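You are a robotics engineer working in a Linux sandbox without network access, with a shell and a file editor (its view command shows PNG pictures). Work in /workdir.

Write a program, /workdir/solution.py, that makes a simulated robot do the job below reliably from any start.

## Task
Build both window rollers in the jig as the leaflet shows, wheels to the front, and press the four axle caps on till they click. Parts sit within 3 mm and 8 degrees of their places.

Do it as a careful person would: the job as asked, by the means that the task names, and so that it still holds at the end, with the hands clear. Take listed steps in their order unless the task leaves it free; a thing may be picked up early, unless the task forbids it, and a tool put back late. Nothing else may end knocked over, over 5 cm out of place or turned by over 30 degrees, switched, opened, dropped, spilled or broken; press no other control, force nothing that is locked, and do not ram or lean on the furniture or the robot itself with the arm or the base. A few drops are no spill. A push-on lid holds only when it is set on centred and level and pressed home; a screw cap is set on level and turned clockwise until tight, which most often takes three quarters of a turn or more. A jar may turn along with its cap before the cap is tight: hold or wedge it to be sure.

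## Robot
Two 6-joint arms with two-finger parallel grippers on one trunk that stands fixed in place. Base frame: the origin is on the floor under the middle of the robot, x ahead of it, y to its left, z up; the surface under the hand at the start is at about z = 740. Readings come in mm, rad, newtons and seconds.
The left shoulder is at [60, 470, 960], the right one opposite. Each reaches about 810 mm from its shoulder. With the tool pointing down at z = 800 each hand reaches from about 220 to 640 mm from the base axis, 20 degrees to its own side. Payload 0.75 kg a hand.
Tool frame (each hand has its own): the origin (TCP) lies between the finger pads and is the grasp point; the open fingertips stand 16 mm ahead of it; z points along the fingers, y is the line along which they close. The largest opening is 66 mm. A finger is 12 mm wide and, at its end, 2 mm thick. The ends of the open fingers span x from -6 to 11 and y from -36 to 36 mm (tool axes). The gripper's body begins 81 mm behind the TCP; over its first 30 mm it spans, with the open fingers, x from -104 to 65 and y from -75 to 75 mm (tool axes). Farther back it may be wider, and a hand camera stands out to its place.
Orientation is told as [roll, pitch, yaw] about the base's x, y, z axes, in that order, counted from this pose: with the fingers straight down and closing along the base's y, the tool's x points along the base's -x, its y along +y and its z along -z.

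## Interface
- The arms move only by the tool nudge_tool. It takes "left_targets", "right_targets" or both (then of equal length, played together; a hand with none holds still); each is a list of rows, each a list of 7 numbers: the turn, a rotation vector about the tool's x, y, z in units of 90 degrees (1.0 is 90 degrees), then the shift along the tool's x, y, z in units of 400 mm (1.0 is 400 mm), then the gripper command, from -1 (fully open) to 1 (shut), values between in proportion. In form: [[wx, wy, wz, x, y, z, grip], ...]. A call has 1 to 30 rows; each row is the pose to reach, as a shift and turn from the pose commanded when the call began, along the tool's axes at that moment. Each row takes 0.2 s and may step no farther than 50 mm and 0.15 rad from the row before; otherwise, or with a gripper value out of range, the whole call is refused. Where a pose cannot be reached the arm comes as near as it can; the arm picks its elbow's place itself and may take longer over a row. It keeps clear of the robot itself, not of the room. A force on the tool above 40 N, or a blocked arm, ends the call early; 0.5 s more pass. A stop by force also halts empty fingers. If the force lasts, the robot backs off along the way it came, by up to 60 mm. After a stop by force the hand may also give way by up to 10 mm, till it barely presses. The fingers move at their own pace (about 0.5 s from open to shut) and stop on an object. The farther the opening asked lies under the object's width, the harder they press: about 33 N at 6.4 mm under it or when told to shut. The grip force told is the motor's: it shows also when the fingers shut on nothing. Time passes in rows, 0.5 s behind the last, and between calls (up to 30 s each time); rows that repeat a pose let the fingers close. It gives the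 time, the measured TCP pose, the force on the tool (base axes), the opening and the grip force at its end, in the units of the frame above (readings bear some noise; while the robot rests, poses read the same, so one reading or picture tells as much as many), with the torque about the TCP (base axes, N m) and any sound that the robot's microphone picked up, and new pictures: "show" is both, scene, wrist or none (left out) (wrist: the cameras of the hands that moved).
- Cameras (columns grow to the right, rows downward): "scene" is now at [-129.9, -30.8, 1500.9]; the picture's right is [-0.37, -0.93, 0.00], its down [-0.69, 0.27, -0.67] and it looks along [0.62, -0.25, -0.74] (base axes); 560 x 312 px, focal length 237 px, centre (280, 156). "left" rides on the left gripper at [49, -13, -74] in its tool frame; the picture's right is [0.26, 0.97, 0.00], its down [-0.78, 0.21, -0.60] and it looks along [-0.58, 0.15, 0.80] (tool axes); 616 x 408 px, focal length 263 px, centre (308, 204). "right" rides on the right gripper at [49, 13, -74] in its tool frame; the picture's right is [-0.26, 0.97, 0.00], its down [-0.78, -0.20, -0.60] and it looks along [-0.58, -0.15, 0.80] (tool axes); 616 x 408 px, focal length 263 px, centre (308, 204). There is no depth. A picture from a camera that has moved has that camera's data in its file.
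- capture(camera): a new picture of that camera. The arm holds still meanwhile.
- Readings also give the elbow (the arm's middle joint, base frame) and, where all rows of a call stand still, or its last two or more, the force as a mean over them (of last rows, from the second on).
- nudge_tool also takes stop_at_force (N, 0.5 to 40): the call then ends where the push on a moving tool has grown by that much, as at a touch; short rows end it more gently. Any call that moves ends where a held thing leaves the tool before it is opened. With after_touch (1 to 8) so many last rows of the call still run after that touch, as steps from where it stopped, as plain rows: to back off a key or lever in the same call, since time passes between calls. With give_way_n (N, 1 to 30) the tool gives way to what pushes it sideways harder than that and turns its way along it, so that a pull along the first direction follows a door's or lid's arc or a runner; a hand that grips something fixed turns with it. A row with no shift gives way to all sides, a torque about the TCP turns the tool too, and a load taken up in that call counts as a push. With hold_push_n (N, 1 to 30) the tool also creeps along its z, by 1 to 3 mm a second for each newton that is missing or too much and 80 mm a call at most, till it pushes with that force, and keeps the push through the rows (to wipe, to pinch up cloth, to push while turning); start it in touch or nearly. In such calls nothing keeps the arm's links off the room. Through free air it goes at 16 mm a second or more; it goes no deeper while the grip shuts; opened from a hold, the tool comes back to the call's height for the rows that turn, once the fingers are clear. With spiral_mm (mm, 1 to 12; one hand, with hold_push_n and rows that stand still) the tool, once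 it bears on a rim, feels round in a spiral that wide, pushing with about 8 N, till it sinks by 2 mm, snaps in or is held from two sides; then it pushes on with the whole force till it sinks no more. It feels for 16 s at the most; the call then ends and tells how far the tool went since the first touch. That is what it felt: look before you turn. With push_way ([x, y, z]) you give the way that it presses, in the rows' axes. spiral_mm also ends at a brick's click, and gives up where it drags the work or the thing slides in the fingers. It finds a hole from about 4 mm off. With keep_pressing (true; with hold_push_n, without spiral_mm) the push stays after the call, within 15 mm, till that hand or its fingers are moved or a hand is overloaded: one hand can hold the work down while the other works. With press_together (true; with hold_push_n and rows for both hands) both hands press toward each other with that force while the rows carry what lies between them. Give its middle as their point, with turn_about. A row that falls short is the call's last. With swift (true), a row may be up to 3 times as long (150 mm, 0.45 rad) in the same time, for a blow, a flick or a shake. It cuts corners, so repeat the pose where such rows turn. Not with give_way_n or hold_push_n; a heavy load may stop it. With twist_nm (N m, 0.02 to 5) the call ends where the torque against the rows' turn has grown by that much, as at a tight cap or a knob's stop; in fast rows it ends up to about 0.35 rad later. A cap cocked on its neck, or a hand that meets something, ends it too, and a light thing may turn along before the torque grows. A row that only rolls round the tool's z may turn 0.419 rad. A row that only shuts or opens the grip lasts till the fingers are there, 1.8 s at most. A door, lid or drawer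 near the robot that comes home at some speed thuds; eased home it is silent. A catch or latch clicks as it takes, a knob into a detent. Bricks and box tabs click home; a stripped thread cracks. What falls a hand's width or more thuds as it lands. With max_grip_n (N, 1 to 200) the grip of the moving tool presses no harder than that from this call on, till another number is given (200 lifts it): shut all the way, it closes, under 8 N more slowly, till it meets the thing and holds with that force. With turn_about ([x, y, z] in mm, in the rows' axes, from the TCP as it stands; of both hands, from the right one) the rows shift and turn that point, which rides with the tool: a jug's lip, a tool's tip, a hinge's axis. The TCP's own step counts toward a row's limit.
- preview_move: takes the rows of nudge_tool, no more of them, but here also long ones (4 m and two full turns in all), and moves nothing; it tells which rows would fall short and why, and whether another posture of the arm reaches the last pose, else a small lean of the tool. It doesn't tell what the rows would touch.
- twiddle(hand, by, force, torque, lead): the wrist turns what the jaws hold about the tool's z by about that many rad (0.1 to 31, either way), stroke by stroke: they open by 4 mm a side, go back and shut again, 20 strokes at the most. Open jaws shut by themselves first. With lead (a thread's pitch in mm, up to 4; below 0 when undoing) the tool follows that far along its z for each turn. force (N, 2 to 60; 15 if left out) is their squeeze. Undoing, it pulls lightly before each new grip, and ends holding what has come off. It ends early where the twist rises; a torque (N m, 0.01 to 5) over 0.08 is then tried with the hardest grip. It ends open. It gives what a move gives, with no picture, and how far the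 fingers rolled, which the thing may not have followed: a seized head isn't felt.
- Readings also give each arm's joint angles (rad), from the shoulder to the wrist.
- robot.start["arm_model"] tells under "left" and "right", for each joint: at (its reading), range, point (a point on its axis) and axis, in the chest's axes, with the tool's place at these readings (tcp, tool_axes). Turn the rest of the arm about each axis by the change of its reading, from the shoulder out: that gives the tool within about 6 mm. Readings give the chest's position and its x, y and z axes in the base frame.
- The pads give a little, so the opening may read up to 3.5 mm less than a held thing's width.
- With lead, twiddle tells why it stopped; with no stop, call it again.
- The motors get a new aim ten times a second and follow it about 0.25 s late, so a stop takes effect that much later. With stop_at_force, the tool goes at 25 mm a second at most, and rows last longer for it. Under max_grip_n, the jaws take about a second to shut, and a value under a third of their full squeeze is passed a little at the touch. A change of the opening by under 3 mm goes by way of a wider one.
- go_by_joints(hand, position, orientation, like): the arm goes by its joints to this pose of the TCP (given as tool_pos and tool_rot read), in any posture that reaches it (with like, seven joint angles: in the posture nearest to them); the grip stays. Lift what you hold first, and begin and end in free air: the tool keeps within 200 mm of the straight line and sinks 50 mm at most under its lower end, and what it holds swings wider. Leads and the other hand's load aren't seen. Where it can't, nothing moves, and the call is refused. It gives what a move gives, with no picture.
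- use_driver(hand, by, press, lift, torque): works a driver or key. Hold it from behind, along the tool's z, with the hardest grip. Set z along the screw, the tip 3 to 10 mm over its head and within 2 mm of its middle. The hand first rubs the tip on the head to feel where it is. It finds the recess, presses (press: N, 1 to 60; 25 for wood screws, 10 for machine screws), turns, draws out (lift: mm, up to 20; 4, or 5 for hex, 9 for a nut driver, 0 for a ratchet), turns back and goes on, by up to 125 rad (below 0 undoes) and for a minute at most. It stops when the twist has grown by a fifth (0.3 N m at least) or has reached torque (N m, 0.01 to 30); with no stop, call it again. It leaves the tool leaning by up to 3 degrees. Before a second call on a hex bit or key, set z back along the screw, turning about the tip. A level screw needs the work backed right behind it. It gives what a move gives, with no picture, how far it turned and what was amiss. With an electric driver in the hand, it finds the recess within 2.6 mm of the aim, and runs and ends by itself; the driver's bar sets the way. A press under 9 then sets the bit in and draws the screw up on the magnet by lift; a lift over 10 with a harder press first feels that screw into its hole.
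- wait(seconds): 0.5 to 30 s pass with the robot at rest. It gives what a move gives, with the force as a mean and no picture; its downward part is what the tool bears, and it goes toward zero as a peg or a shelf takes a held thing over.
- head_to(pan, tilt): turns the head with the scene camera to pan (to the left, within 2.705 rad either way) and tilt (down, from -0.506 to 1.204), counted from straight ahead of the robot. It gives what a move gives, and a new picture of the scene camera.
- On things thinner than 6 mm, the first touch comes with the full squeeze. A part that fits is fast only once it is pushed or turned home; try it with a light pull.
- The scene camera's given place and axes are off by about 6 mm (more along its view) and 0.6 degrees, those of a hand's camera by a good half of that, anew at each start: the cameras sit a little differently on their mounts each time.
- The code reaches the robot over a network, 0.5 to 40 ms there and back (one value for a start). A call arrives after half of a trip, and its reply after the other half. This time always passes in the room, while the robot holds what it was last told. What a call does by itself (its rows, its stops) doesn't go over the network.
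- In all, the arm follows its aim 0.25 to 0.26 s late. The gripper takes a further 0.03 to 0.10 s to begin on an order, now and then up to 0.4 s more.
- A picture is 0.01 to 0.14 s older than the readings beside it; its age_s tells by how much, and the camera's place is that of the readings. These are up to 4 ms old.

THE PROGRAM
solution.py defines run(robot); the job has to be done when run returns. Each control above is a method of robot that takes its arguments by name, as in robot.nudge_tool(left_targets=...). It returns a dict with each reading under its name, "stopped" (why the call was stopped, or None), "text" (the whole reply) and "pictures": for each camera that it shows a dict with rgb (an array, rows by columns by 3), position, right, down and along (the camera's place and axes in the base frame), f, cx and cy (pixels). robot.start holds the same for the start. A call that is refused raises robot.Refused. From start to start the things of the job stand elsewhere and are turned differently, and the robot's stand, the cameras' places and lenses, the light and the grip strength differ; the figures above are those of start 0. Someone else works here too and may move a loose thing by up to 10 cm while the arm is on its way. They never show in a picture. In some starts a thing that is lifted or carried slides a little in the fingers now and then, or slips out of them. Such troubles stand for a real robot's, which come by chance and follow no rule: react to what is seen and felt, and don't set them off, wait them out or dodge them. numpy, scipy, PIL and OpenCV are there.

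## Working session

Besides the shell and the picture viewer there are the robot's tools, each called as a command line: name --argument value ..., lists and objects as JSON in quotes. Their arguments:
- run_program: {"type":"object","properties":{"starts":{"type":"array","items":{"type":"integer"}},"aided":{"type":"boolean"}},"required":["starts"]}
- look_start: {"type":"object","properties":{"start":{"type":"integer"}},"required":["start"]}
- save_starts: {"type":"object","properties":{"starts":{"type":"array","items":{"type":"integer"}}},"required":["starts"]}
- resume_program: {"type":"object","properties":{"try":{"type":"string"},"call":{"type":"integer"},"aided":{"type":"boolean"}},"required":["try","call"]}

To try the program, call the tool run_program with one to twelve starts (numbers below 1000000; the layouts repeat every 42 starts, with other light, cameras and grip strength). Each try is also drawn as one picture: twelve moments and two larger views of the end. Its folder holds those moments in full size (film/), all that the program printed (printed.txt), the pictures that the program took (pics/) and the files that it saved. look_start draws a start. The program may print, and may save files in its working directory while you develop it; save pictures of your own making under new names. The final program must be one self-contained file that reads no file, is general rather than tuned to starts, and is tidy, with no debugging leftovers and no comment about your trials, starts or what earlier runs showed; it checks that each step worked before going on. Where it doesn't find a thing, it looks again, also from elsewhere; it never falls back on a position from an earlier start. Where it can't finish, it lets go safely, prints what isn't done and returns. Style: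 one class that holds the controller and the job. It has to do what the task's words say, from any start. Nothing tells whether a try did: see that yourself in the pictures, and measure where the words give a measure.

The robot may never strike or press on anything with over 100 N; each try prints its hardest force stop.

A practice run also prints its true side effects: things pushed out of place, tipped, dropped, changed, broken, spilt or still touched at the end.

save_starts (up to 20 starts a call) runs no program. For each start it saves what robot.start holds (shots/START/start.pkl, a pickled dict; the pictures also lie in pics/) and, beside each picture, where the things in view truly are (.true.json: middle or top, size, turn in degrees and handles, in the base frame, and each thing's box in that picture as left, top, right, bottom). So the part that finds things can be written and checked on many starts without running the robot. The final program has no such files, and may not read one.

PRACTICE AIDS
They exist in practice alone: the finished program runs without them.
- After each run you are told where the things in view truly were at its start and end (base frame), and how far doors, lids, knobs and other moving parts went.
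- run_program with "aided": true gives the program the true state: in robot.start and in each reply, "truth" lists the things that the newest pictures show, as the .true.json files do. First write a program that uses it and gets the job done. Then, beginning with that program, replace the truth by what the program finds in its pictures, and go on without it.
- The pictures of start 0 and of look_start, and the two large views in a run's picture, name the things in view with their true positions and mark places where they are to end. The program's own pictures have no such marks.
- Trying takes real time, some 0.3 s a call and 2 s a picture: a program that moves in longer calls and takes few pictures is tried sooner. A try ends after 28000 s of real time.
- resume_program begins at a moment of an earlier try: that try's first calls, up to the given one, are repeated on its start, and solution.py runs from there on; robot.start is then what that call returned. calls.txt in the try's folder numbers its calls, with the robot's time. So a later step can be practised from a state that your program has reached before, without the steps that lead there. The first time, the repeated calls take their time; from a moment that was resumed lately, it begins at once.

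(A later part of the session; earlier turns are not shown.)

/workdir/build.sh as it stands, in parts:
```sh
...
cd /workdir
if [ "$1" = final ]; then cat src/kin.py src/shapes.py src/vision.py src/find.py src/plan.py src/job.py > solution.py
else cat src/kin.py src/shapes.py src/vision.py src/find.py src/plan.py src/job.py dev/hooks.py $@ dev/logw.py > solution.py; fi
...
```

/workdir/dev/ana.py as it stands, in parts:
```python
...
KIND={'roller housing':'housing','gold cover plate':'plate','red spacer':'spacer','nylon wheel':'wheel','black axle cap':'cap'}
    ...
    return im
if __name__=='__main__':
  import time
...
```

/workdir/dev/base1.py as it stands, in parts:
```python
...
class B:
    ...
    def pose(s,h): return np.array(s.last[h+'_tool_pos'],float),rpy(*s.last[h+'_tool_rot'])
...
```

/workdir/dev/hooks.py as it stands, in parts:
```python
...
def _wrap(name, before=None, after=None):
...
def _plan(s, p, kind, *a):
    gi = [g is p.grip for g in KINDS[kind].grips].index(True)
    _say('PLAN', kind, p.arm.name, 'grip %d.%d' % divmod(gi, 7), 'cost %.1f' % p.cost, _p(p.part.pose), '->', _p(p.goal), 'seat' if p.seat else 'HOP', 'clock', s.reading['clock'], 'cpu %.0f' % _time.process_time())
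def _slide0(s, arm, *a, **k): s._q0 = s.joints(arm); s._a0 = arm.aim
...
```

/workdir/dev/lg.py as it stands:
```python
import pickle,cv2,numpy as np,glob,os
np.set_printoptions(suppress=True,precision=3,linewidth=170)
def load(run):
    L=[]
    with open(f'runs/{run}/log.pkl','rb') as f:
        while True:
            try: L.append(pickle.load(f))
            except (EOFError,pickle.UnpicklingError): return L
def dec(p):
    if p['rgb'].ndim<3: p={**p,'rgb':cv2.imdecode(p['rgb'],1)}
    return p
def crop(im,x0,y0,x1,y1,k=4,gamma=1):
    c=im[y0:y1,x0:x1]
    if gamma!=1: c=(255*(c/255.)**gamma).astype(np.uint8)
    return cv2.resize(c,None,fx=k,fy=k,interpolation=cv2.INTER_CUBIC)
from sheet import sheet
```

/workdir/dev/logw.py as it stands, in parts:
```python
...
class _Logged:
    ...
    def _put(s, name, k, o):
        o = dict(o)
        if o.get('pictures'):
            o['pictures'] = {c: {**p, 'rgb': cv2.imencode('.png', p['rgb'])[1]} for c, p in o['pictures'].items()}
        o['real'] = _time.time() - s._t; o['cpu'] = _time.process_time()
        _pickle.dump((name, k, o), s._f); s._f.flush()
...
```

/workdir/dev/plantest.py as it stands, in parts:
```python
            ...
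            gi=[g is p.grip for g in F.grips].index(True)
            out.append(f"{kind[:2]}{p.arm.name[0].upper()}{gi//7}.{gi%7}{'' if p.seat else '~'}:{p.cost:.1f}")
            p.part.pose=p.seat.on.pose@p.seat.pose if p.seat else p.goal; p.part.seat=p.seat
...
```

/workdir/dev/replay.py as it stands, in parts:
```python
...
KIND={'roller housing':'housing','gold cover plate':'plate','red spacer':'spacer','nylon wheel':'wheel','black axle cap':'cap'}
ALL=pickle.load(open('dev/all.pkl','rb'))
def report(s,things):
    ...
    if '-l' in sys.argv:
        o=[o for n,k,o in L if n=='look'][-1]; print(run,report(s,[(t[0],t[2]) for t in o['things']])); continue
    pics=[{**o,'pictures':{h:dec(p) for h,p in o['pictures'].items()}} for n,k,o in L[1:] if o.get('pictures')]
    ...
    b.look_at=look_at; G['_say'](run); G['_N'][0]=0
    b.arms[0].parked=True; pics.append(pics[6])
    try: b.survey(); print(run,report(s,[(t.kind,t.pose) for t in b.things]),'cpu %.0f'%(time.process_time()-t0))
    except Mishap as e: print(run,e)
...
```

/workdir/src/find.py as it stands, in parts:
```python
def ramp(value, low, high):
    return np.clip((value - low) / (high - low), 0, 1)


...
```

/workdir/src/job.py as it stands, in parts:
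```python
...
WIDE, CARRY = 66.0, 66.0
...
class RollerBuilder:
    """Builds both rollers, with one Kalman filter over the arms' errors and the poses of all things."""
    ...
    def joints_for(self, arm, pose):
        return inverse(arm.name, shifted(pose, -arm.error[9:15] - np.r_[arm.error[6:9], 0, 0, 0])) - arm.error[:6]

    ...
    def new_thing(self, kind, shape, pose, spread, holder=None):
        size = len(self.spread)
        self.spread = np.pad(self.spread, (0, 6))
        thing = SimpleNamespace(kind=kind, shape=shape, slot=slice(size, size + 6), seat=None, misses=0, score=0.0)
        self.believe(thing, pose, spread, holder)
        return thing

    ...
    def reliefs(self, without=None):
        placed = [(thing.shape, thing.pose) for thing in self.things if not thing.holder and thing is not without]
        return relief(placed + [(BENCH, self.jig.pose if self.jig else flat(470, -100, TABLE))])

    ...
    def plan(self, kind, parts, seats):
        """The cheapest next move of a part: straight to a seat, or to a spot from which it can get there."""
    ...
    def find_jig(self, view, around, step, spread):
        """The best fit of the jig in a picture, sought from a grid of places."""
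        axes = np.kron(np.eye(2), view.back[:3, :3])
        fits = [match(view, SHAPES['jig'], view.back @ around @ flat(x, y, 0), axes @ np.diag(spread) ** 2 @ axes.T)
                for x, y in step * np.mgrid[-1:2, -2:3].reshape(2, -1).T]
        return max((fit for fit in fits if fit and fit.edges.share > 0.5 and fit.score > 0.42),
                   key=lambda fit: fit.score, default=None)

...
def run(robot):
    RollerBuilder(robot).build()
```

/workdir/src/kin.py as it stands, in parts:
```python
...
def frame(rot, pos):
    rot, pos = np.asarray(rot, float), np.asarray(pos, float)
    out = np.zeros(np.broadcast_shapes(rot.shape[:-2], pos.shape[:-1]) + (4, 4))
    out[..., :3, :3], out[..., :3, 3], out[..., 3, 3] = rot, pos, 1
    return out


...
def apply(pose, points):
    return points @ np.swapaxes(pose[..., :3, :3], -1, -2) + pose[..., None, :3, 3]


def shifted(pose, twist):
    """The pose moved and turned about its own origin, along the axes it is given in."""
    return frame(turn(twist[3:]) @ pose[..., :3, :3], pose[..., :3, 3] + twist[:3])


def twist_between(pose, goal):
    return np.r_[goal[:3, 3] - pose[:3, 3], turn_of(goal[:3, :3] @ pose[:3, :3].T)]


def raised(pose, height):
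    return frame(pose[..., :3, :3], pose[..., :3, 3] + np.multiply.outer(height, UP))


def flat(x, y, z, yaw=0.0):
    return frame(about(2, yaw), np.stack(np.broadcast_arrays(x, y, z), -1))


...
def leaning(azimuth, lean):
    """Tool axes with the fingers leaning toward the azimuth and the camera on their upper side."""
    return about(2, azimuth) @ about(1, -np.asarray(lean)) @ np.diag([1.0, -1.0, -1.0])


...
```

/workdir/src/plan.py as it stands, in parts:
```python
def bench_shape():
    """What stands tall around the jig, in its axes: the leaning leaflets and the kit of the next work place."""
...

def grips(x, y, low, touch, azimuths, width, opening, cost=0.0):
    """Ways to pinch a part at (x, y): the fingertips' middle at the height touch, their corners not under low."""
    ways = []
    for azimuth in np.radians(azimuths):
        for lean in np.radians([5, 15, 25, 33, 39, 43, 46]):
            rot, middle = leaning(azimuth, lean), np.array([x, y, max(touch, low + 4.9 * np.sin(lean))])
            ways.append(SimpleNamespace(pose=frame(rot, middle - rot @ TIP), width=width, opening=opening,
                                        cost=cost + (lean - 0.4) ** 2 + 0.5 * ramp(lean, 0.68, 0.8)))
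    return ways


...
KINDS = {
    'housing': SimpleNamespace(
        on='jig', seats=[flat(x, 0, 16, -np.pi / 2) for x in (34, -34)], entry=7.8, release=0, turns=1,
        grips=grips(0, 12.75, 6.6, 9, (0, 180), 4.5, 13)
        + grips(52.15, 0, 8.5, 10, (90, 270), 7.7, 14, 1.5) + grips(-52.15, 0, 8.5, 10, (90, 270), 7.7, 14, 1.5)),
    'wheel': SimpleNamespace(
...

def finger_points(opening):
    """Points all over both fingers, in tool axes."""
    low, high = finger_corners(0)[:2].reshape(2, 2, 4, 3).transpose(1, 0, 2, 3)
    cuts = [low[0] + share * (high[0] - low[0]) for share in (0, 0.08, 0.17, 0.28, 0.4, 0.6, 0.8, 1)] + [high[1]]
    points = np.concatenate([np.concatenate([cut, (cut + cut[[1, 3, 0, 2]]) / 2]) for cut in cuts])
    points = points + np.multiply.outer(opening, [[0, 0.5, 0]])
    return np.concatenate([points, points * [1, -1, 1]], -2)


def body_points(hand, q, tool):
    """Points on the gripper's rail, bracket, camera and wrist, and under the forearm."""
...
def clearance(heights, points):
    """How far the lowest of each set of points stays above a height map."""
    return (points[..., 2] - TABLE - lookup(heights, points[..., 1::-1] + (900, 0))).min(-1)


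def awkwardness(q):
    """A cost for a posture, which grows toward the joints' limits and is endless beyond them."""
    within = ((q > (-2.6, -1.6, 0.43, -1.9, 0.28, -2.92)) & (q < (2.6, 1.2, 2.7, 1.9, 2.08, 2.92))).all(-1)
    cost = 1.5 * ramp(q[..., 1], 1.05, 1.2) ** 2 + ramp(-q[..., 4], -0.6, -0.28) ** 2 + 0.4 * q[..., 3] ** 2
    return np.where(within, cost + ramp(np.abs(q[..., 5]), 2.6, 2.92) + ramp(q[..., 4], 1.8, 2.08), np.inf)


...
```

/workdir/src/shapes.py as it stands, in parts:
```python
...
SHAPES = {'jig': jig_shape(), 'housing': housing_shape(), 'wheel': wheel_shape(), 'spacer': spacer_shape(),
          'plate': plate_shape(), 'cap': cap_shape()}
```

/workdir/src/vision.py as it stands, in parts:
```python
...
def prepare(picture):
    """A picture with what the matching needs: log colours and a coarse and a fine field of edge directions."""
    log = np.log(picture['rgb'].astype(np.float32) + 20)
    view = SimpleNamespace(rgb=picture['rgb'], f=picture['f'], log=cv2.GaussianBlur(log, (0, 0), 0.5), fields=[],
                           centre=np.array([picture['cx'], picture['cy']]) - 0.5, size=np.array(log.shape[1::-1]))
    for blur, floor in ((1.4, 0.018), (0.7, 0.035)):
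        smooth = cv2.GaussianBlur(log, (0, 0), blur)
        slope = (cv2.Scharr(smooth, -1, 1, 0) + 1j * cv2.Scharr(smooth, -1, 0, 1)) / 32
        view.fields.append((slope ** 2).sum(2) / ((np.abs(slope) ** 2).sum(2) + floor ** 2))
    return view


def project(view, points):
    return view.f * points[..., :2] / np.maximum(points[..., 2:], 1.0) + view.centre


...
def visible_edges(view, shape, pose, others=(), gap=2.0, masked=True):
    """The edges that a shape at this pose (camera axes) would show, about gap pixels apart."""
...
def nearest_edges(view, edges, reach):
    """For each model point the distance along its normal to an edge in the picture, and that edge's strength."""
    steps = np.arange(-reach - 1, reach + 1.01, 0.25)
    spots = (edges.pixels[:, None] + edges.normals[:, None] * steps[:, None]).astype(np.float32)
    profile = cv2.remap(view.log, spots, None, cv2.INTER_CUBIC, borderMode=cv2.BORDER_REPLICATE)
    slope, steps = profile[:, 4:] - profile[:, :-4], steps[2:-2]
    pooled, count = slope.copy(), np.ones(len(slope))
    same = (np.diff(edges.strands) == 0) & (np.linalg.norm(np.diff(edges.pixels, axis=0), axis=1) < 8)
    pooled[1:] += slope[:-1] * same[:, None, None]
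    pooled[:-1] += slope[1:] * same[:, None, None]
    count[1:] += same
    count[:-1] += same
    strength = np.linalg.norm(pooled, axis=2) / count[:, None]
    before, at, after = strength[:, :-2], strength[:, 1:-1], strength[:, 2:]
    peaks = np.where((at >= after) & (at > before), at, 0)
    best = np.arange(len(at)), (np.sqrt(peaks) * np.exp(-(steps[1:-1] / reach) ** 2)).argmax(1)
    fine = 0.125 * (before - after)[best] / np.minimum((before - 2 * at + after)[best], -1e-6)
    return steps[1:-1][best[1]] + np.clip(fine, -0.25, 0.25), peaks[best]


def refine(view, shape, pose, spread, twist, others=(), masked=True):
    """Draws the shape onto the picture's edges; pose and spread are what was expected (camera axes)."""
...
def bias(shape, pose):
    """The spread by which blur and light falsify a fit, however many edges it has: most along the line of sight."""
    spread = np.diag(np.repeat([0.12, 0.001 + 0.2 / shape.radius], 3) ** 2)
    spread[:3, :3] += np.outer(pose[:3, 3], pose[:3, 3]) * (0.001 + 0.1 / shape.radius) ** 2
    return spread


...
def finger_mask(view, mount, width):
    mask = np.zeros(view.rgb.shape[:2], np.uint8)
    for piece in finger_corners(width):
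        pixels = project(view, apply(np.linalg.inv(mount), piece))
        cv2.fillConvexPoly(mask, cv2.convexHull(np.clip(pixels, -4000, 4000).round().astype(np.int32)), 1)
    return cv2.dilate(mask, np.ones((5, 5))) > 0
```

```bash
cd /workdir; cat > dev/t28.py <<'E'
import sys; sys.path.insert(0,'dev')
from replay import *
L=load(sys.argv[1]); ims=[]
for n,k,o in L:
    if o.get('pictures'): pic=o['pictures']
    if n=='look' and str(o['n']) in sys.argv[4:]:
        view=prepare(dec(pic[o['hand']])); view.back=o['back']; view.mask=finger_mask(view,o['mount'],66)
        f=RollerBuilder.find_jig(SimpleNamespace(),view,flat(float(sys.argv[2]),float(sys.argv[3]),740.),3,[3,3,3,.01,.01,.01])
        print(f.score,twist_between(flat(0,0,740.),np.linalg.inv(view.back)@f.pose)*[1,1,1,57,57,57])
        u=project(view,f.pose[:3,3]).astype(int); x0,y0=np.clip(u-(125,135),0,(616-260,408-260)); z=3
        im=crop(view.rgb,x0,y0,x0+260,y0+260,z,.7).copy(); u=((f.edges.pixels-[x0,y0]+.5)*z-.5).round().astype(int); ok=(u>=0).all(1)&(u<780).all(1); im[u[ok,1],u[ok,0]]=(0,255,0); ims.append(im)
cv2.imwrite('view/v.png',np.hstack(ims)[...,::-1])
E
python3 dev/t28.py 016_start7 543 -52.5 31 34
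```

```text
0.5997041141905276 [543.19 -52.19   3.49   0.14  -0.57   0.45]
0.62924831527143 [543.15 -52.59   3.98  -0.14  -0.77   0.33]
```

View /workdir/view/v.png

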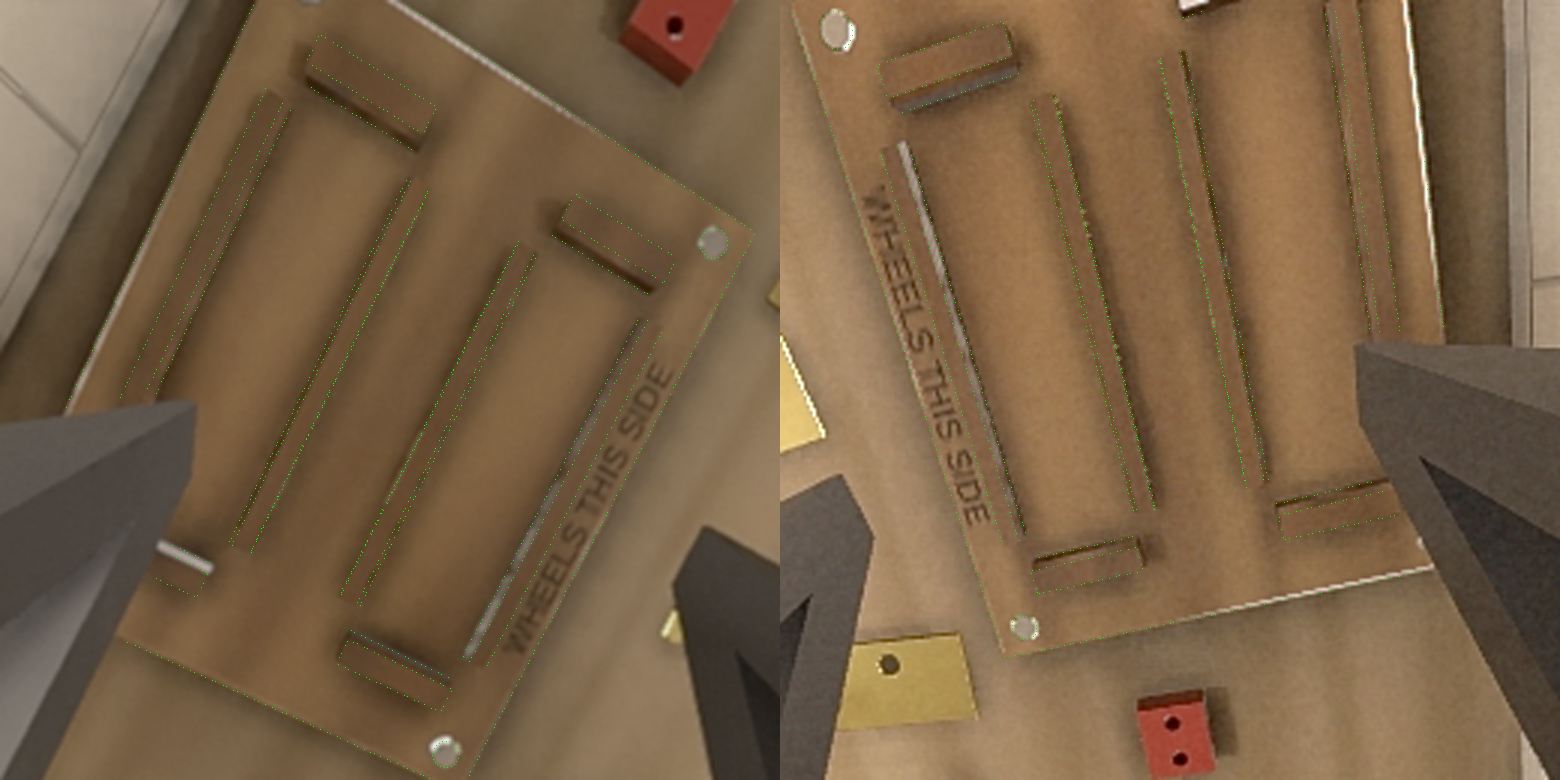

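```bash
cd /workdir; cat > dev/t29.py <<'E'
import sys; sys.path.insert(0,'dev')
from replay import *
C=sum([pickle.load(open(f,'rb')) for f in sorted(glob.glob('tmp/cams*.pkl'))],[])
from scipy.optimize import least_squares
st={}
for c in C:
    view=prepare(c['pic']); view.mask=c['mask']; fits=[]
    for k,pose,sc in c['things']+[('jig',c['jig'],1)]:
        true=c['back']@pose; S=SHAPES[k]; e=visible_edges(view,S,true)
        if e.share<.7 or not sc: continue
        d=true[:3,3]; sp=np.diag([1,1,1,.01,.01,.01])**2; sp[:3,:3]+=np.outer(d,d)*.05**2
        f=refine(view,S,true,sp,np.zeros(6))
        if f: fits.append((k,pose,f.pose))
    if len(fits)<5: continue
    mid=lambda k:np.array([[0,0,SHAPES[k].height/2.5]])
    P=np.array([apply(p,mid(k))[0] for k,p,f in fits]); U=project(view,np.array([apply(f,mid(k))[0] for k,p,f in fits]))
    r=least_squares(lambda x:np.r_[(project(view,apply(shifted(c['back'],x*[1,1,1,.001,.001,.001]),P))-U).ravel(),x*.003],np.zeros(6))
    back=shifted(c['back'],r.x*[1,1,1,.001,.001,.001])
    for (k,p,f),P1 in zip(fits,P):
        d=np.linalg.norm(apply(back,P1[None])); rel=np.linalg.norm(apply(f,mid(k)))/d-1
        st.setdefault((c['run'][4:],c['hand'][0]),{}).setdefault(k,[]).append((100*rel,rel*SHAPES[k].radius*263/d))
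for key in st: print('%-8s %s'%key,*['%s %5.1f%% %5.2fpx'%(k[:2],*np.median(st[key][k],0)) if k in st[key] else ' '*17 for k in SHAPES],sep=' |')
E
python3 dev/t29.py
```

```text
start13  l |ji  -1.4% -1.25px |ho  -0.1% -0.03px |wh  -1.3% -0.15px |sp   2.7%  0.32px |                  |ca   5.7%  0.26px
start13  r |ji  -0.7% -0.68px |ho   0.0%  0.02px |wh   0.1%  0.00px |sp   1.4%  0.18px |pl   0.2%  0.08px |ca   2.4%  0.12px
start7   l |ji  -1.4% -1.11px |ho  -0.7% -0.32px |wh  -0.4% -0.05px |                  |pl   0.3%  0.09px |ca   4.2%  0.20px
start7   r |ji  -1.0% -0.93px |ho   0.3%  0.13px |                  |sp   1.8%  0.24px |pl   0.3%  0.14px |ca   1.4%  0.07px
start26  l |ji  -0.2% -0.20px |ho  -0.4% -0.18px |wh  -0.1% -0.01px |sp   1.9%  0.24px |                  |ca   3.0%  0.14px
start26  r |ji  -1.0% -0.96px |                  |wh   0.2%  0.02px |sp   1.7%  0.21px |pl   0.8%  0.39px |ca   2.8%  0.16px
start2   l |ji  -1.0% -0.80px |ho   0.1%  0.05px |wh  -0.7% -0.09px |sp   0.8%  0.09px |pl   0.8%  0.30px |ca   2.9%  0.13px
start2   r |ji  -0.9% -0.90px |ho  -0.4% -0.23px |wh   0.5%  0.06px |sp   0.7%  0.08px |pl   0.2%  0.10px |ca   1.2%  0.07px
start1   l |ji  -0.3% -0.26px |ho  -0.0% -0.00px |wh   0.8%  0.08px |sp   0.5%  0.04px |pl   1.5%  0.52px |ca   1.7%  0.08px
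start1   r |ji  -0.5% -0.46px |ho   0.2%  0.05px |wh   0.9%  0.09px |                  |pl  -0.7% -0.31px |ca   3.0%  0.16px
start9   l |ji  -0.3% -0.20px |ho  -0.2% -0.07px |wh   0.1%  0.01px |sp  -0.1% -0.01px |pl   0.4%  0.15px |                 
start9   r |ji  -0.5% -0.40px |ho   0.5%  0.22px |                  |sp   3.1%  0.40px |pl  -0.2% -0.08px |ca   4.8%  0.26px
start12  l |ji   0.0%  0.03px |ho   1.1%  0.40px |wh  -1.5% -0.14px |sp  -0.0% -0.00px |pl   0.7%  0.24px |ca   9.0%  0.41px
start12  r |ji   0.1%  0.08px |                  |wh   1.5%  0.14px |sp   1.8%  0.22px |pl   0.0%  0.00px |ca  -0.4% -0.02px
start14  l |ji  -0.3% -0.29px |ho  -0.1% -0.03px |wh   1.2%  0.13px |sp   2.0%  0.22px |pl   0.5%  0.22px |                 
start14  r |ji  -0.7% -0.65px |ho   1.2%  0.52px |wh   0.9%  0.09px |sp   1.1%  0.15px |pl  -1.8% -0.91px |ca   4.4%  0.23px
start28  l |ji   0.0%  0.02px |ho   0.2%  0.07px |wh   0.2%  0.03px |sp   1.7%  0.18px |                  |ca   2.7%  0.13px
start28  r |ji  -0.7% -0.64px |ho   0.0%  0.02px |                  |sp   1.1%  0.14px |pl  -0.7% -0.35px |ca  -0.4% -0.02px
start33  l |ji  -0.3% -0.29px |ho   0.3%  0.11px |wh   1.1%  0.10px |sp   2.3%  0.26px |pl   0.7%  0.25px |ca   0.8%  0.04px
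start33  r |ji  -0.5% -0.50px |ho  -0.1% -0.06px |wh   0.7%  0.07px |sp   2.7%  0.34px |pl  -0.7% -0.34px |ca   4.2%  0.23px
```

```bash
cd /workdir; cp src/vision.py tmp/vision_log.py; python3 - <<'E'
s=open('src/vision.py').read()
s=s.replace("log=cv2.GaussianBlur(log, (0, 0), 0.5)","light=cv2.GaussianBlur(np.exp(log), (0, 0), 0.5)")
s=s.replace("profile = cv2.remap(view.log,","profile = cv2.remap(view.light,")
s=s.replace("slope, steps = profile[:, 4:] - profile[:, :-4], steps[2:-2]","slope, steps = (profile[:, 4:] - profile[:, :-4]) / profile.mean(1, keepdims=True), steps[2:-2]")
open('src/vision.py','w').write(s)
E
python3 dev/t29.py | cut -c1-125
```

```text
start13  l |ji  -1.3% -1.12px |ho   0.4%  0.17px |wh  -0.3% -0.03px |sp   1.4%  0.17px |                  |ca   3.0%  0.13px
start13  r |ji  -0.7% -0.65px |ho   0.2%  0.09px |wh   0.7%  0.07px |sp   0.9%  0.12px |pl   0.3%  0.15px |ca   0.5%  0.03px
start7   l |ji  -1.2% -0.95px |ho  -0.6% -0.26px |wh   0.5%  0.05px |                  |pl   0.7%  0.31px |ca   1.9%  0.09px
start7   r |ji  -0.9% -0.86px |ho   0.4%  0.17px |                  |sp   1.8%  0.24px |pl   0.4%  0.17px |ca   0.1%  0.00px
start26  l |ji  -0.2% -0.15px |ho  -0.4% -0.18px |wh   0.5%  0.05px |sp   1.5%  0.19px |                  |ca   0.7%  0.03px
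start26  r |ji  -0.9% -0.87px |                  |wh   0.6%  0.06px |sp   1.2%  0.16px |pl   0.7%  0.25px |ca   0.6%  0.03px
start2   l |ji  -0.9% -0.72px |ho   0.2%  0.09px |wh  -0.0% -0.00px |sp   0.6%  0.06px |pl   0.8%  0.31px |ca   1.6%  0.07px
start2   r |ji  -0.8% -0.82px |ho  -0.3% -0.18px |wh   1.1%  0.12px |sp   1.0%  0.12px |pl   0.2%  0.10px |ca  -0.3% -0.02px
start1   l |ji  -0.3% -0.23px |ho  -0.0% -0.01px |wh   1.3%  0.14px |sp   0.1% -0.01px |pl   1.4%  0.51px |ca  -0.3% -0.02px
start1   r |ji  -0.6% -0.55px |ho   0.2%  0.10px |wh   1.5%  0.16px |                  |pl  -0.7% -0.28px |ca   0.6%  0.03px
start9   l |ji  -0.2% -0.17px |ho  -0.2% -0.09px |wh   0.8%  0.09px |sp  -0.7% -0.08px |pl   0.4%  0.16px |                 
start9   r |ji  -0.5% -0.41px |ho   0.4%  0.18px |                  |sp   1.7%  0.19px |pl  -0.2% -0.09px |ca   2.0%  0.11px
start12  l |ji   0.1%  0.08px |ho   0.4%  0.15px |wh   0.1%  0.01px |sp  -0.0% -0.01px |pl  -0.0% -0.03px |ca   4.7%  0.21px
start12  r |ji   0.1%  0.08px |                  |wh   1.9%  0.18px |sp   1.6%  0.20px |pl  -0.3% -0.13px |ca  -1.2% -0.07px
start14  l |ji  -0.3% -0.26px |ho   0.0%  0.00px |wh   1.6%  0.17px |sp   1.4%  0.15px |pl   0.5%  0.21px |                 
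start14  r |ji  -0.7% -0.63px |ho   1.2%  0.53px |wh   1.5%  0.16px |sp   0.5%  0.07px |pl  -2.0% -0.98px |ca   1.8%  0.09px
start28  l |ji   0.0%  0.02px |ho   0.2%  0.09px |wh   0.8%  0.10px |sp   1.3%  0.14px |                  |ca   0.6%  0.03px
start28  r |ji  -0.7% -0.61px |ho   0.1%  0.02px |                  |sp   0.8%  0.11px |pl  -0.7% -0.35px |ca  -0.8% -0.04px
start33  l |ji  -0.3% -0.29px |ho   0.3%  0.11px |wh   1.4%  0.15px |sp   1.9%  0.20px |pl   0.7%  0.25px |ca  -0.5% -0.02px
start33  r |ji  -0.5% -0.51px |ho  -0.1% -0.05px |wh   1.4%  0.14px |sp   2.0%  0.25px |pl  -0.5% -0.27px |ca   1.8%  0.10px
```

```bash
cd /workdir; python3 - <<'E'
s=open('src/vision.py').read()
s=s.replace("""    spread[:3, :3] += np.outer(pose[:3, 3], pose[:3, 3]) * (0.001 + 0.1 / shape.radius) ** 2
""","""    sight = pose[:3, 3] * (0.005 + np.linalg.norm(pose[:3, 3]) / 1000 / shape.radius)
    spread[:3, :3] += np.outer(sight, sight)
""")
s=s.replace('with what the matching needs: log colours and a coarse and a fine field of edge directions','with what the matching needs: its smoothed light and a coarse and a fine field of edge directions')
open('src/vision.py','w').write(s)
s=open('dev/replay.py').read()
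s=s.replace("o=[o for n,k,o in L if n=='look'][-1]; print(run,report(s,[(t[0],t[2]) for t in o['things']])); continue","o=[o for n,k,o in L if n=='survey'][0]; print(run,report(s,o['things'])); continue")
s=s.replace("    b.arms[0].parked=True; pics.append(pics[6])\n","    b.arms[0].parked=True; pics+=[pics[6]]*run.startswith('015')\n")
open('dev/replay.py','w').write(s)
E
cat >> dev/hooks.py <<'E'
_wrap('survey', None, lambda s, r: s.robot._put('survey', {}, dict(things=[(t.kind, t.pose) for t in s.things])))
E
(python3 dev/replay.py 016_start7 016_start13 016_start44 016_start58 015_start2 015_start1 015_start7 015_start13& python3 dev/replay.py 016_start68 016_start74 016_start100 016_start101 015_start9 015_start14 015_start26 015_start33; wait)
```

```text
016_start7 n 14 err mean 1.3 max 2.7 jig [ 8.  -0.9] 0.2  cpu 42
016_start13 n 14 err mean 0.6 max 1.0 jig [-0.2 -3. ] -0.6  cpu 49
016_start44 n 14 err mean 0.8 max 1.2 jig [ 3.4 -9.2] -0.8  cpu 47
016_start58 n 14 err mean 1.9 max 2.8 jig [-2.2 -6.8] -0.4  cpu 58
015_start2 n 14 err mean 0.8 max 1.2 jig [ 3. -8.] -0.7  cpu 40
015_start1 n 14 err mean 1.4 max 3.7 jig [6.5 0.1] -0.1  cpu 44
015_start7 n 14 err mean 1.2 max 2.2 jig [6.3 1.9] 0.5  cpu 37
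015_start13 n 14 err mean 0.7 max 1.0 jig [-0.  -2.8] -0.5  cpu 38
016_start68 n 14 err mean 1.3 max 1.7 jig [0.5 0.5] 0.3  cpu 43
016_start74 n 14 err mean 1.1 max 1.8 jig [7.1 2. ] 0.2 cap d107 y-3 cpu 45
016_start100 n 14 err mean 0.9 max 1.5 jig [ 1.6 -2.3] 0.2  cpu 53
016_start101 n 14 err mean 1.5 max 2.5 jig [2.9 2. ] 0.1  cpu 58
015_start9 n 14 err mean 0.9 max 1.7 jig [ 9.5 -5.4] -0.4  cpu 45
015_start14 n 14 err mean 0.9 max 2.0 jig [6.1 2.9] 0.6 cap d339 y-7 cpu 47
015_start26 n 14 err mean 1.7 max 2.8 jig [ 2.5 -0.4] 0.3  cpu 39
015_start33 n 14 err mean 1.3 max 2.3 jig [ 4.6 -1.4] -0.0  cpu 33
```

```bash
cd /workdir; grep -h "TEXT" runs/014_*/trace.txt | sed 's/^ *[0-9]* *//' | sed 's/[0-9.-]\+/N/g' | sort | uniq -c | sort -rn | head -12; head -12 dev/ana.py; (python3 dev/plantest.py $(seq 0 2 41) > tmp/p0.txt & python3 dev/plantest.py $(seq 1 2 41) > tmp/p1.txt; wait); cat tmp/p0.txt tmp/p1.txt | sort -n | grep -E "FAIL|:[12][0-9]\." | cut -c1-330
```

```text
      7 TEXT heard: snap
      5 TEXT heard: pop
      2 TEXT stopped in row N (right hand): the force on the tool passed its limit at N N (the readings are from after the stop); the commanded pose is now the measured one
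      2 TEXT stopped in row N (left hand): the force on the tool passed its limit at N N (the readings are from after the stop); the commanded pose is now the measured one
from lg import *
for f in ('kin','shapes','vision','find'): exec(open(f'src/{f}.py').read())
KIND={'roller housing':'housing','gold cover plate':'plate','red spacer':'spacer','nylon wheel':'wheel','black axle cap':'cap'}
MOUNT={h:frame(Rotation.from_matrix(np.array([[s*.2559,.9667,0],[-.7757,s*.2053,-.5967],[-.5769,s*.1528,.8024]]).T).as_matrix(),[48.56,-s*12.9,-73.5]) for h,s in(('left',1),('right',-1))}
JIG={0:(585,-54),1:(485,46),2:(585,-4),4:(485,-54),5:(535,-4),9:(535,-104)}
def truth(L):
    T={}
    for l in L:
        for t in l[2].get('truth',[]):
            if t['name'] in KIND: T[(KIND[t['name']],*t['centre'][:2])]=t['yaw']
    return [(k[0],frame(about(2,np.radians(y)),[k[1],k[2],740])) for k,y in T.items()]
def cross(v): return np.cross(np.eye(3),v)
1 (485, 46) 15 9s hoL0.1:0.6 hoL0.1:1.7 whL0.1:0.0 whL0.1:0.0 whL0.1:0.0 whL0.2:0.1 spL1.1:0.1 FAIL spacer[array([188., 263.])] plR1.1~:1.9 plR1.2:0.1 plR0.1~:1.6 plL0.2:0.4 caL0.1:0.0 caL0.1:0.1 caL0.3:0.3 caR0.3:0.4
2 (585, -4) 15 12s hoL4.3:3.1 hoL2.2~:8.0 hoR2.5:4.2 whL0.2:0.3 whL0.4:0.3 whL0.4:0.7 whL0.1~:2.1 whR0.4:0.9 spR1.4:0.9 spL1.1~:21.8 spL1.1~:21.5 spL1.1~:21.5 spL1.1~:21.5 spL1.1~:21.5 spL1.1~:21.5 spL1.1~:21.5 spL1.1~:21.5 spL1.1~:21.5 plL4.4:2.0 plR9.6:6.1 caR0.2:0.0 caR0.4:0.3 caR0.4:0.5 caR0.1~:2.2 caL0.4:1.0
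16 (585, -4) 15 10s hoL4.2:2.1 hoL4.6:4.6 whL0.2:0.0 whL0.4:0.3 whL0.4:0.7 whR0.4:0.9 spR1.4:1.3 spL1.2~:21.8 spL1.2~:21.5 spL1.2~:21.5 spL1.2~:21.5 spL1.2~:21.5 spL1.2~:21.5 spL1.2~:21.5 spL1.2~:21.5 spL1.2~:21.5 plR5.3:1.7 plR9.6:4.1 caR0.2:0.0 caR0.4:0.3 caR0.4:0.4 caL0.4:1.0
26 (535, -104) 15 15s hoL4.2~:3.7 hoR1.1:0.9 FAIL housing[array([ 73., 276.])] whR0.1:0.0 whR0.1:0.1 whL0.0:0.4 whL0.2:0.2 spR0.1:0.4 spL0.1~:3.9 spL2.2:2.1 plR1.1:0.4 plR0.2~:21.5 plR0.2~:21.5 plR0.2~:21.5 plR0.2~:21.5 plR0.2~:21.5 plR0.2~:21.5 plR0.2~:21.5 plR0.2~:21.5 plR0.2~:21.5 caR0.1:0.0 caR0.1:0.0 caR0.1~:1.6 caL0.0:0.4 
28 (585, -54) 14 12s hoR0.2~:2.8 hoR1.4:1.1 FAIL housing[array([ 98., 291.])] whL0.4:0.6 whL0.4:0.5 whR0.4:1.4 whL0.1:2.2 spR0.2:0.6 plR1.3:0.4 plR1.1~:21.6 plR1.1~:21.5 plR1.1~:21.5 plR1.1~:21.5 plR1.1~:21.5 plR1.1~:21.5 plR1.1~:21.5 plR1.1~:21.5 plR1.1~:21.5 caR0.2:0.0 caR0.2:0.1 caR0.1~:2.0 caL0.4:0.8 caR0.1~:3.7 caL0.1:2.1
32 (585, -4) 14 12s hoR2.2:2.2 hoR0.2~:5.4 hoR2.5:3.7 whL0.2:0.3 whL0.4:0.3 whL0.4:0.8 whL0.2~:2.1 whR0.4:1.0 spR0.4:1.7 spL0.1~:21.9 spL0.1~:21.5 spL0.1~:21.5 spL0.1~:21.5 spL0.1~:21.5 spL0.1~:21.5 spL0.1~:21.5 spL0.1~:21.5 spL0.1~:21.5 plR2.4:2.7 plR4.1~:6.5 plR9.6:3.8 caR0.2:0.1 caR0.4:0.4 caR0.4:0.5
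```

```bash
cd /workdir; cat > dev/t30.py <<'E'
from ana import *
import sys,time
for f in ('plan','job'): exec(open(f'src/{f}.py').read())
A=pickle.load(open('dev/all.pkl','rb'))
def scene(s,upto):
    (jx,jy),T=A[s]; b=RollerBuilder(SimpleNamespace(start={}))
    b.jig=b.new_thing('jig',SHAPES['jig'],flat(jx,jy,740.),np.ones(6)); b.things=[b.jig]
    for kind in KINDS:
        if list(KINDS).index(kind)<list(KINDS).index(upto):
            for on in [t for t in b.things if t.kind==KINDS[kind].on]:
                for p in KINDS[kind].seats: b.things.append(b.new_thing(kind,SHAPES[kind],on.pose@p,np.ones(6))); b.things[-1].seat=1
        else:
            for t in T:
                if KIND.get(t['name'])==kind: b.things.append(b.new_thing(kind,SHAPES[kind],flat(*t['centre'][:2],740.,np.radians(t['yaw'])),np.ones(6)))
    return b
def show(b,kind,pose,G,seated):
    maps=b.reliefs()
    for arm in b.arms:
      for spin in range(min(KINDS[kind].turns,2)):
        for name,g in G:
            out=[]
            for w in g:
                tool=pose@flat(0,0,0,np.pi*spin)@w.pose; q=b.joints_for(arm,tool); c=max(awkwardness(q),awkwardness(b.joints_for(arm,raised(tool,60))))
                if not np.isfinite(c): out.append('-' if not np.isfinite(q).all() else 'j'); continue
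                f=clearance(maps[0],apply(tool,finger_points(w.width+5 if seated else w.opening)))
                bd=clearance(maps[1],np.concatenate([body_points(arm.name,q,tool),apply(raised(tool,30),finger_points(WIDE)[::3])]))
                out.append('c%.1f/f%.0f/b%.0f'%(c,f,bd))
            if any(len(o)>1 for o in out): print(arm.name[0],spin,name,*out)
if __name__=='__main__':
    b=scene(2,'spacer'); pose=raised(b.things[1].pose@KINDS['spacer'].seats[0],6)
    show(b,'spacer',pose,[(a,grips(0,0,5,0,[a],32,42)) for a in (30,40,50,60,70,90,110,120,130,140,150)],True)
E
python3 dev/t30.py
```

```text
l 0 30 - - - - j j c1.3/f1/b36
l 0 40 - - - - j c1.3/f1/b34 c0.9/f1/b34
l 0 60 - - - - j c1.2/f-2/b31 c0.8/f-4/b31
l 0 70 - - - - j j c1.4/f-5/b25
r 0 110 - - - - j c1.2/f-5/b25 c0.9/f-5/b25
r 0 120 - - - - c1.7/f-1/b31 c0.9/f-2/b31 c0.7/f-4/b31
r 0 140 - - - - c1.7/f1/b35 c0.9/f1/b34 c0.7/f1/b34
r 0 150 - - - - j c1.2/f1/b37 c0.9/f1/b36
```

```bash
cd /workdir; python3 - <<'E'
s=open('src/plan.py').read()
old=s[s.index('def grips('):s.index('def finger_points')]
new='''def grips(x, y, low, touch, azimuths, width, opening, cost=0.0, ahead=0.0, leans=(5, 15, 25, 33, 39, 43, 46)):
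    """Ways to pinch a part at (x, y): the fingertips' middle at the height touch, their corners not under low."""
    ways = []
    for azimuth in np.radians(azimuths):
        for lean in np.radians(leans):
            rot, past = leaning(azimuth, lean), ahead * np.sin(lean) * np.array([np.cos(azimuth), np.sin(azimuth)])
            middle = np.r_[past + (x, y), max(touch, low + 4.9 * np.sin(lean))]
            ways.append(SimpleNamespace(pose=frame(rot, middle - rot @ TIP), width=width, opening=opening,
                                        cost=cost + (lean - 0.4) ** 2 + 0.5 * ramp(lean, 0.68, 0.8)))
    return ways


TIP = np.array([3.55, 0.0, 16.2])
BENCH, BENCH_AREA = bench_shape(), ((-242, 245), (-293, 410))
KINDS = {
    'housing': SimpleNamespace(
        on='jig', seats=[flat(x, 0, 16, -np.pi / 2) for x in (34, -34)], entry=7.8, release=0, turns=1,
        grips=grips(0, 12.75, 6.6, 9, (0, 180), 4.5, 13)
        + [grip for x in (-31, 31) for grip in grips(x, -7, 13, 17, range(0, 360, 20), 6, 16, 1.2, 3, (15, 27, 36, 43))]),
    'wheel': SimpleNamespace(
        on='housing', seats=[flat(x, -7, 4.5) for x in (-31, 31)], entry=21.5, release=10.5, turns=24,
        grips=grips(0, 0, 1.8, 4.3, [0], 29.6, 40, ahead=2)),
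    'spacer': SimpleNamespace(
        on='housing', seats=[flat(0, -3.2, 4.5)], entry=8.4, release=6, turns=2,
        grips=grips(0, 0, 5.3, 0, [0], 20.8, 31, ahead=4) + grips(0, 0, 5.3, 0, [90], 24.6, 35, ahead=4)
        + grips(0, 0, 5, 0, (50, 130), 32.2, 42, 1.5, 7) + grips(0, 0, 5, 0, (40, 60, 120, 140), 31.8, 42, 2.2, 8)),
    'plate': SimpleNamespace(
        on='housing', seats=[flat(0, 0, 14.7)], entry=11.3, release=0, turns=1,
        grips=grips(0, 4, 6.5, 9, (0, 180), 3.1, 14) + grips(0, 4, 7, 11, (90, 270), 24, 35, 0.5, 2)
        + grips(0, 4, 7, 11, (78, 102, 258, 282), 24, 35, 1.0, 3)
        + grips(0, 4, 7, 11, (69, 111, 249, 291), 23.5, 35, 2.0, 4)),
    'cap': SimpleNamespace(
        on='housing', seats=[flat(x, -7, 17.2) for x in (-31, 31)], entry=8.8, release=0, turns=24,
        grips=grips(0, 0, 3, 5.5, [0], 13.9, 25, ahead=2)),
}


'''
s=s.replace(old,new); open('src/plan.py','w').write(s)
s=open('dev/plantest.py').read()
s=s.replace("{gi//7}.{gi%7}","{np.degrees(np.arctan2(p.grip.pose[1,1],p.grip.pose[0,1])-np.pi/2+np.pi)%360:.0f}/{np.degrees(np.arccos(-p.grip.pose[2,2])):.0f}")
open('dev/plantest.py','w').write(s)
s=open('dev/hooks.py').read()
s=s.replace("'grip %d.%d' % divmod(gi, 7)","'grip w%.0f az%.0f lean%.0f' % (p.grip.width, np.degrees(np.arctan2(p.grip.pose[1, 2], p.grip.pose[0, 2])), np.degrees(np.arccos(-p.grip.pose[2, 2])))")
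open('dev/hooks.py','w').write(s)
E
(python3 dev/plantest.py 1 2 16 12 > tmp/p0.txt & python3 dev/plantest.py 26 28 32 13 > tmp/p1.txt; wait); cat tmp/p0.txt tmp/p1.txt | sort -n | cut -c1-400
```

```text
1 (485, 46) 15 6s hoL0/15:0.6 hoL0/15:1.3 whL0/15:0.0 whL0/15:0.0 whL0/15:0.0 whL0/25:0.1 spL90/15:0.1 spL60/33:3.0 plR180/15~:1.9 plR180/25:0.1 plR0/15~:1.6 plL0/25:0.4 caL0/15:0.0 caL0/15:0.1 caL0/33:0.3 caR0/33:0.4
2 (585, -4) 15 4s hoL60/36:1.6 hoL40/15~:4.9 hoR140/36:2.4 whL0/25:0.3 whL0/39:0.3 whL0/39:0.8 whL0/15~:2.2 whR0/39:0.9 spR90/43:1.4 spL40/46:5.6 plL78/39:2.0 plR111/46:6.3 caR0/25:0.0 caR0/39:0.3 caR0/39:0.5 caR0/15~:2.3 caL0/39:1.0
12 (585, 46) 14 5s hoL80/27:1.3 hoL40/36:1.6 whL0/25:0.0 whL0/25:0.1 whL0/33:0.2 whL0/43:1.2 spL0/33:0.4 spR90/25~:4.2 spL90/43:2.5 plL180/15~:1.9 plL0/33:0.3 plR270/25~:4.3 plL78/39:2.2 caL0/39:0.6 caR0/39:0.6 caR0/43:2.4
13 (585, -104) 15 6s hoR160/15:1.2 hoL220/27~:4.5 hoR80/27:1.7 whR0/15:0.0 whR0/25:0.1 whR0/39:1.6 whL0/25~:2.0 whR0/25:0.4 spR0/15:0.1 spL90/5~:2.1 spR90/33:0.5 plR180/15:0.1 plR180/5~:2.2 plR90/33:0.6 caR0/15:0.0 caR0/15:0.0 caR0/25:0.0 caR0/33:0.1
16 (585, -4) 15 4s hoL80/27:1.4 hoL60/36:3.9 whL0/25:0.0 whL0/39:0.3 whL0/39:0.8 whR0/39:0.9 spR90/39:1.4 spL40/43:5.0 plR102/33:1.7 plR111/46:4.3 caR0/25:0.0 caR0/39:0.2 caR0/39:0.4 caL0/39:1.0
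26 (535, -104) 15 4s hoL60/36:2.0 hoL200/27~:4.0 hoR80/15:1.6 whR0/15:0.0 whR0/15:0.0 whL0/15~:1.9 whR0/25:0.3 whL0/15~:1.9 whR0/15:0.4 spR90/15:0.0 spR0/39:0.7 plR180/15:0.1 plR180/25:1.0 caR0/15:0.0 caR0/15:0.0 caR0/25:0.0 caR0/15:0.0
28 (585, -54) 14 4s hoR100/27:1.4 hoL220/15~:6.3 hoR100/36:1.9 whL0/39:0.6 whR0/39:1.4 whL0/15~:1.9 whR0/15:0.3 whL0/15~:2.8 whR0/39:1.2 spR90/25:0.2 plR180/33:0.4 plR180/15~:3.0 plR102/39:1.4 caR0/25:0.0 caR0/25:0.1 caR0/33:0.2 caR0/39:1.1
32 (585, -4) 14 6s hoL20/27:1.3 hoR140/36:2.4 whL0/25:0.3 whL0/39:0.3 whL0/39:0.8 whL0/25~:2.1 whR0/39:0.8 spL90/39:2.2 spL0/15~:5.7 spR140/46:4.4 plR90/39:2.5 plR78/15~:6.8 plR111/46:4.1 caR0/25:0.1 caR0/39:0.3 caR0/39:0.6
```

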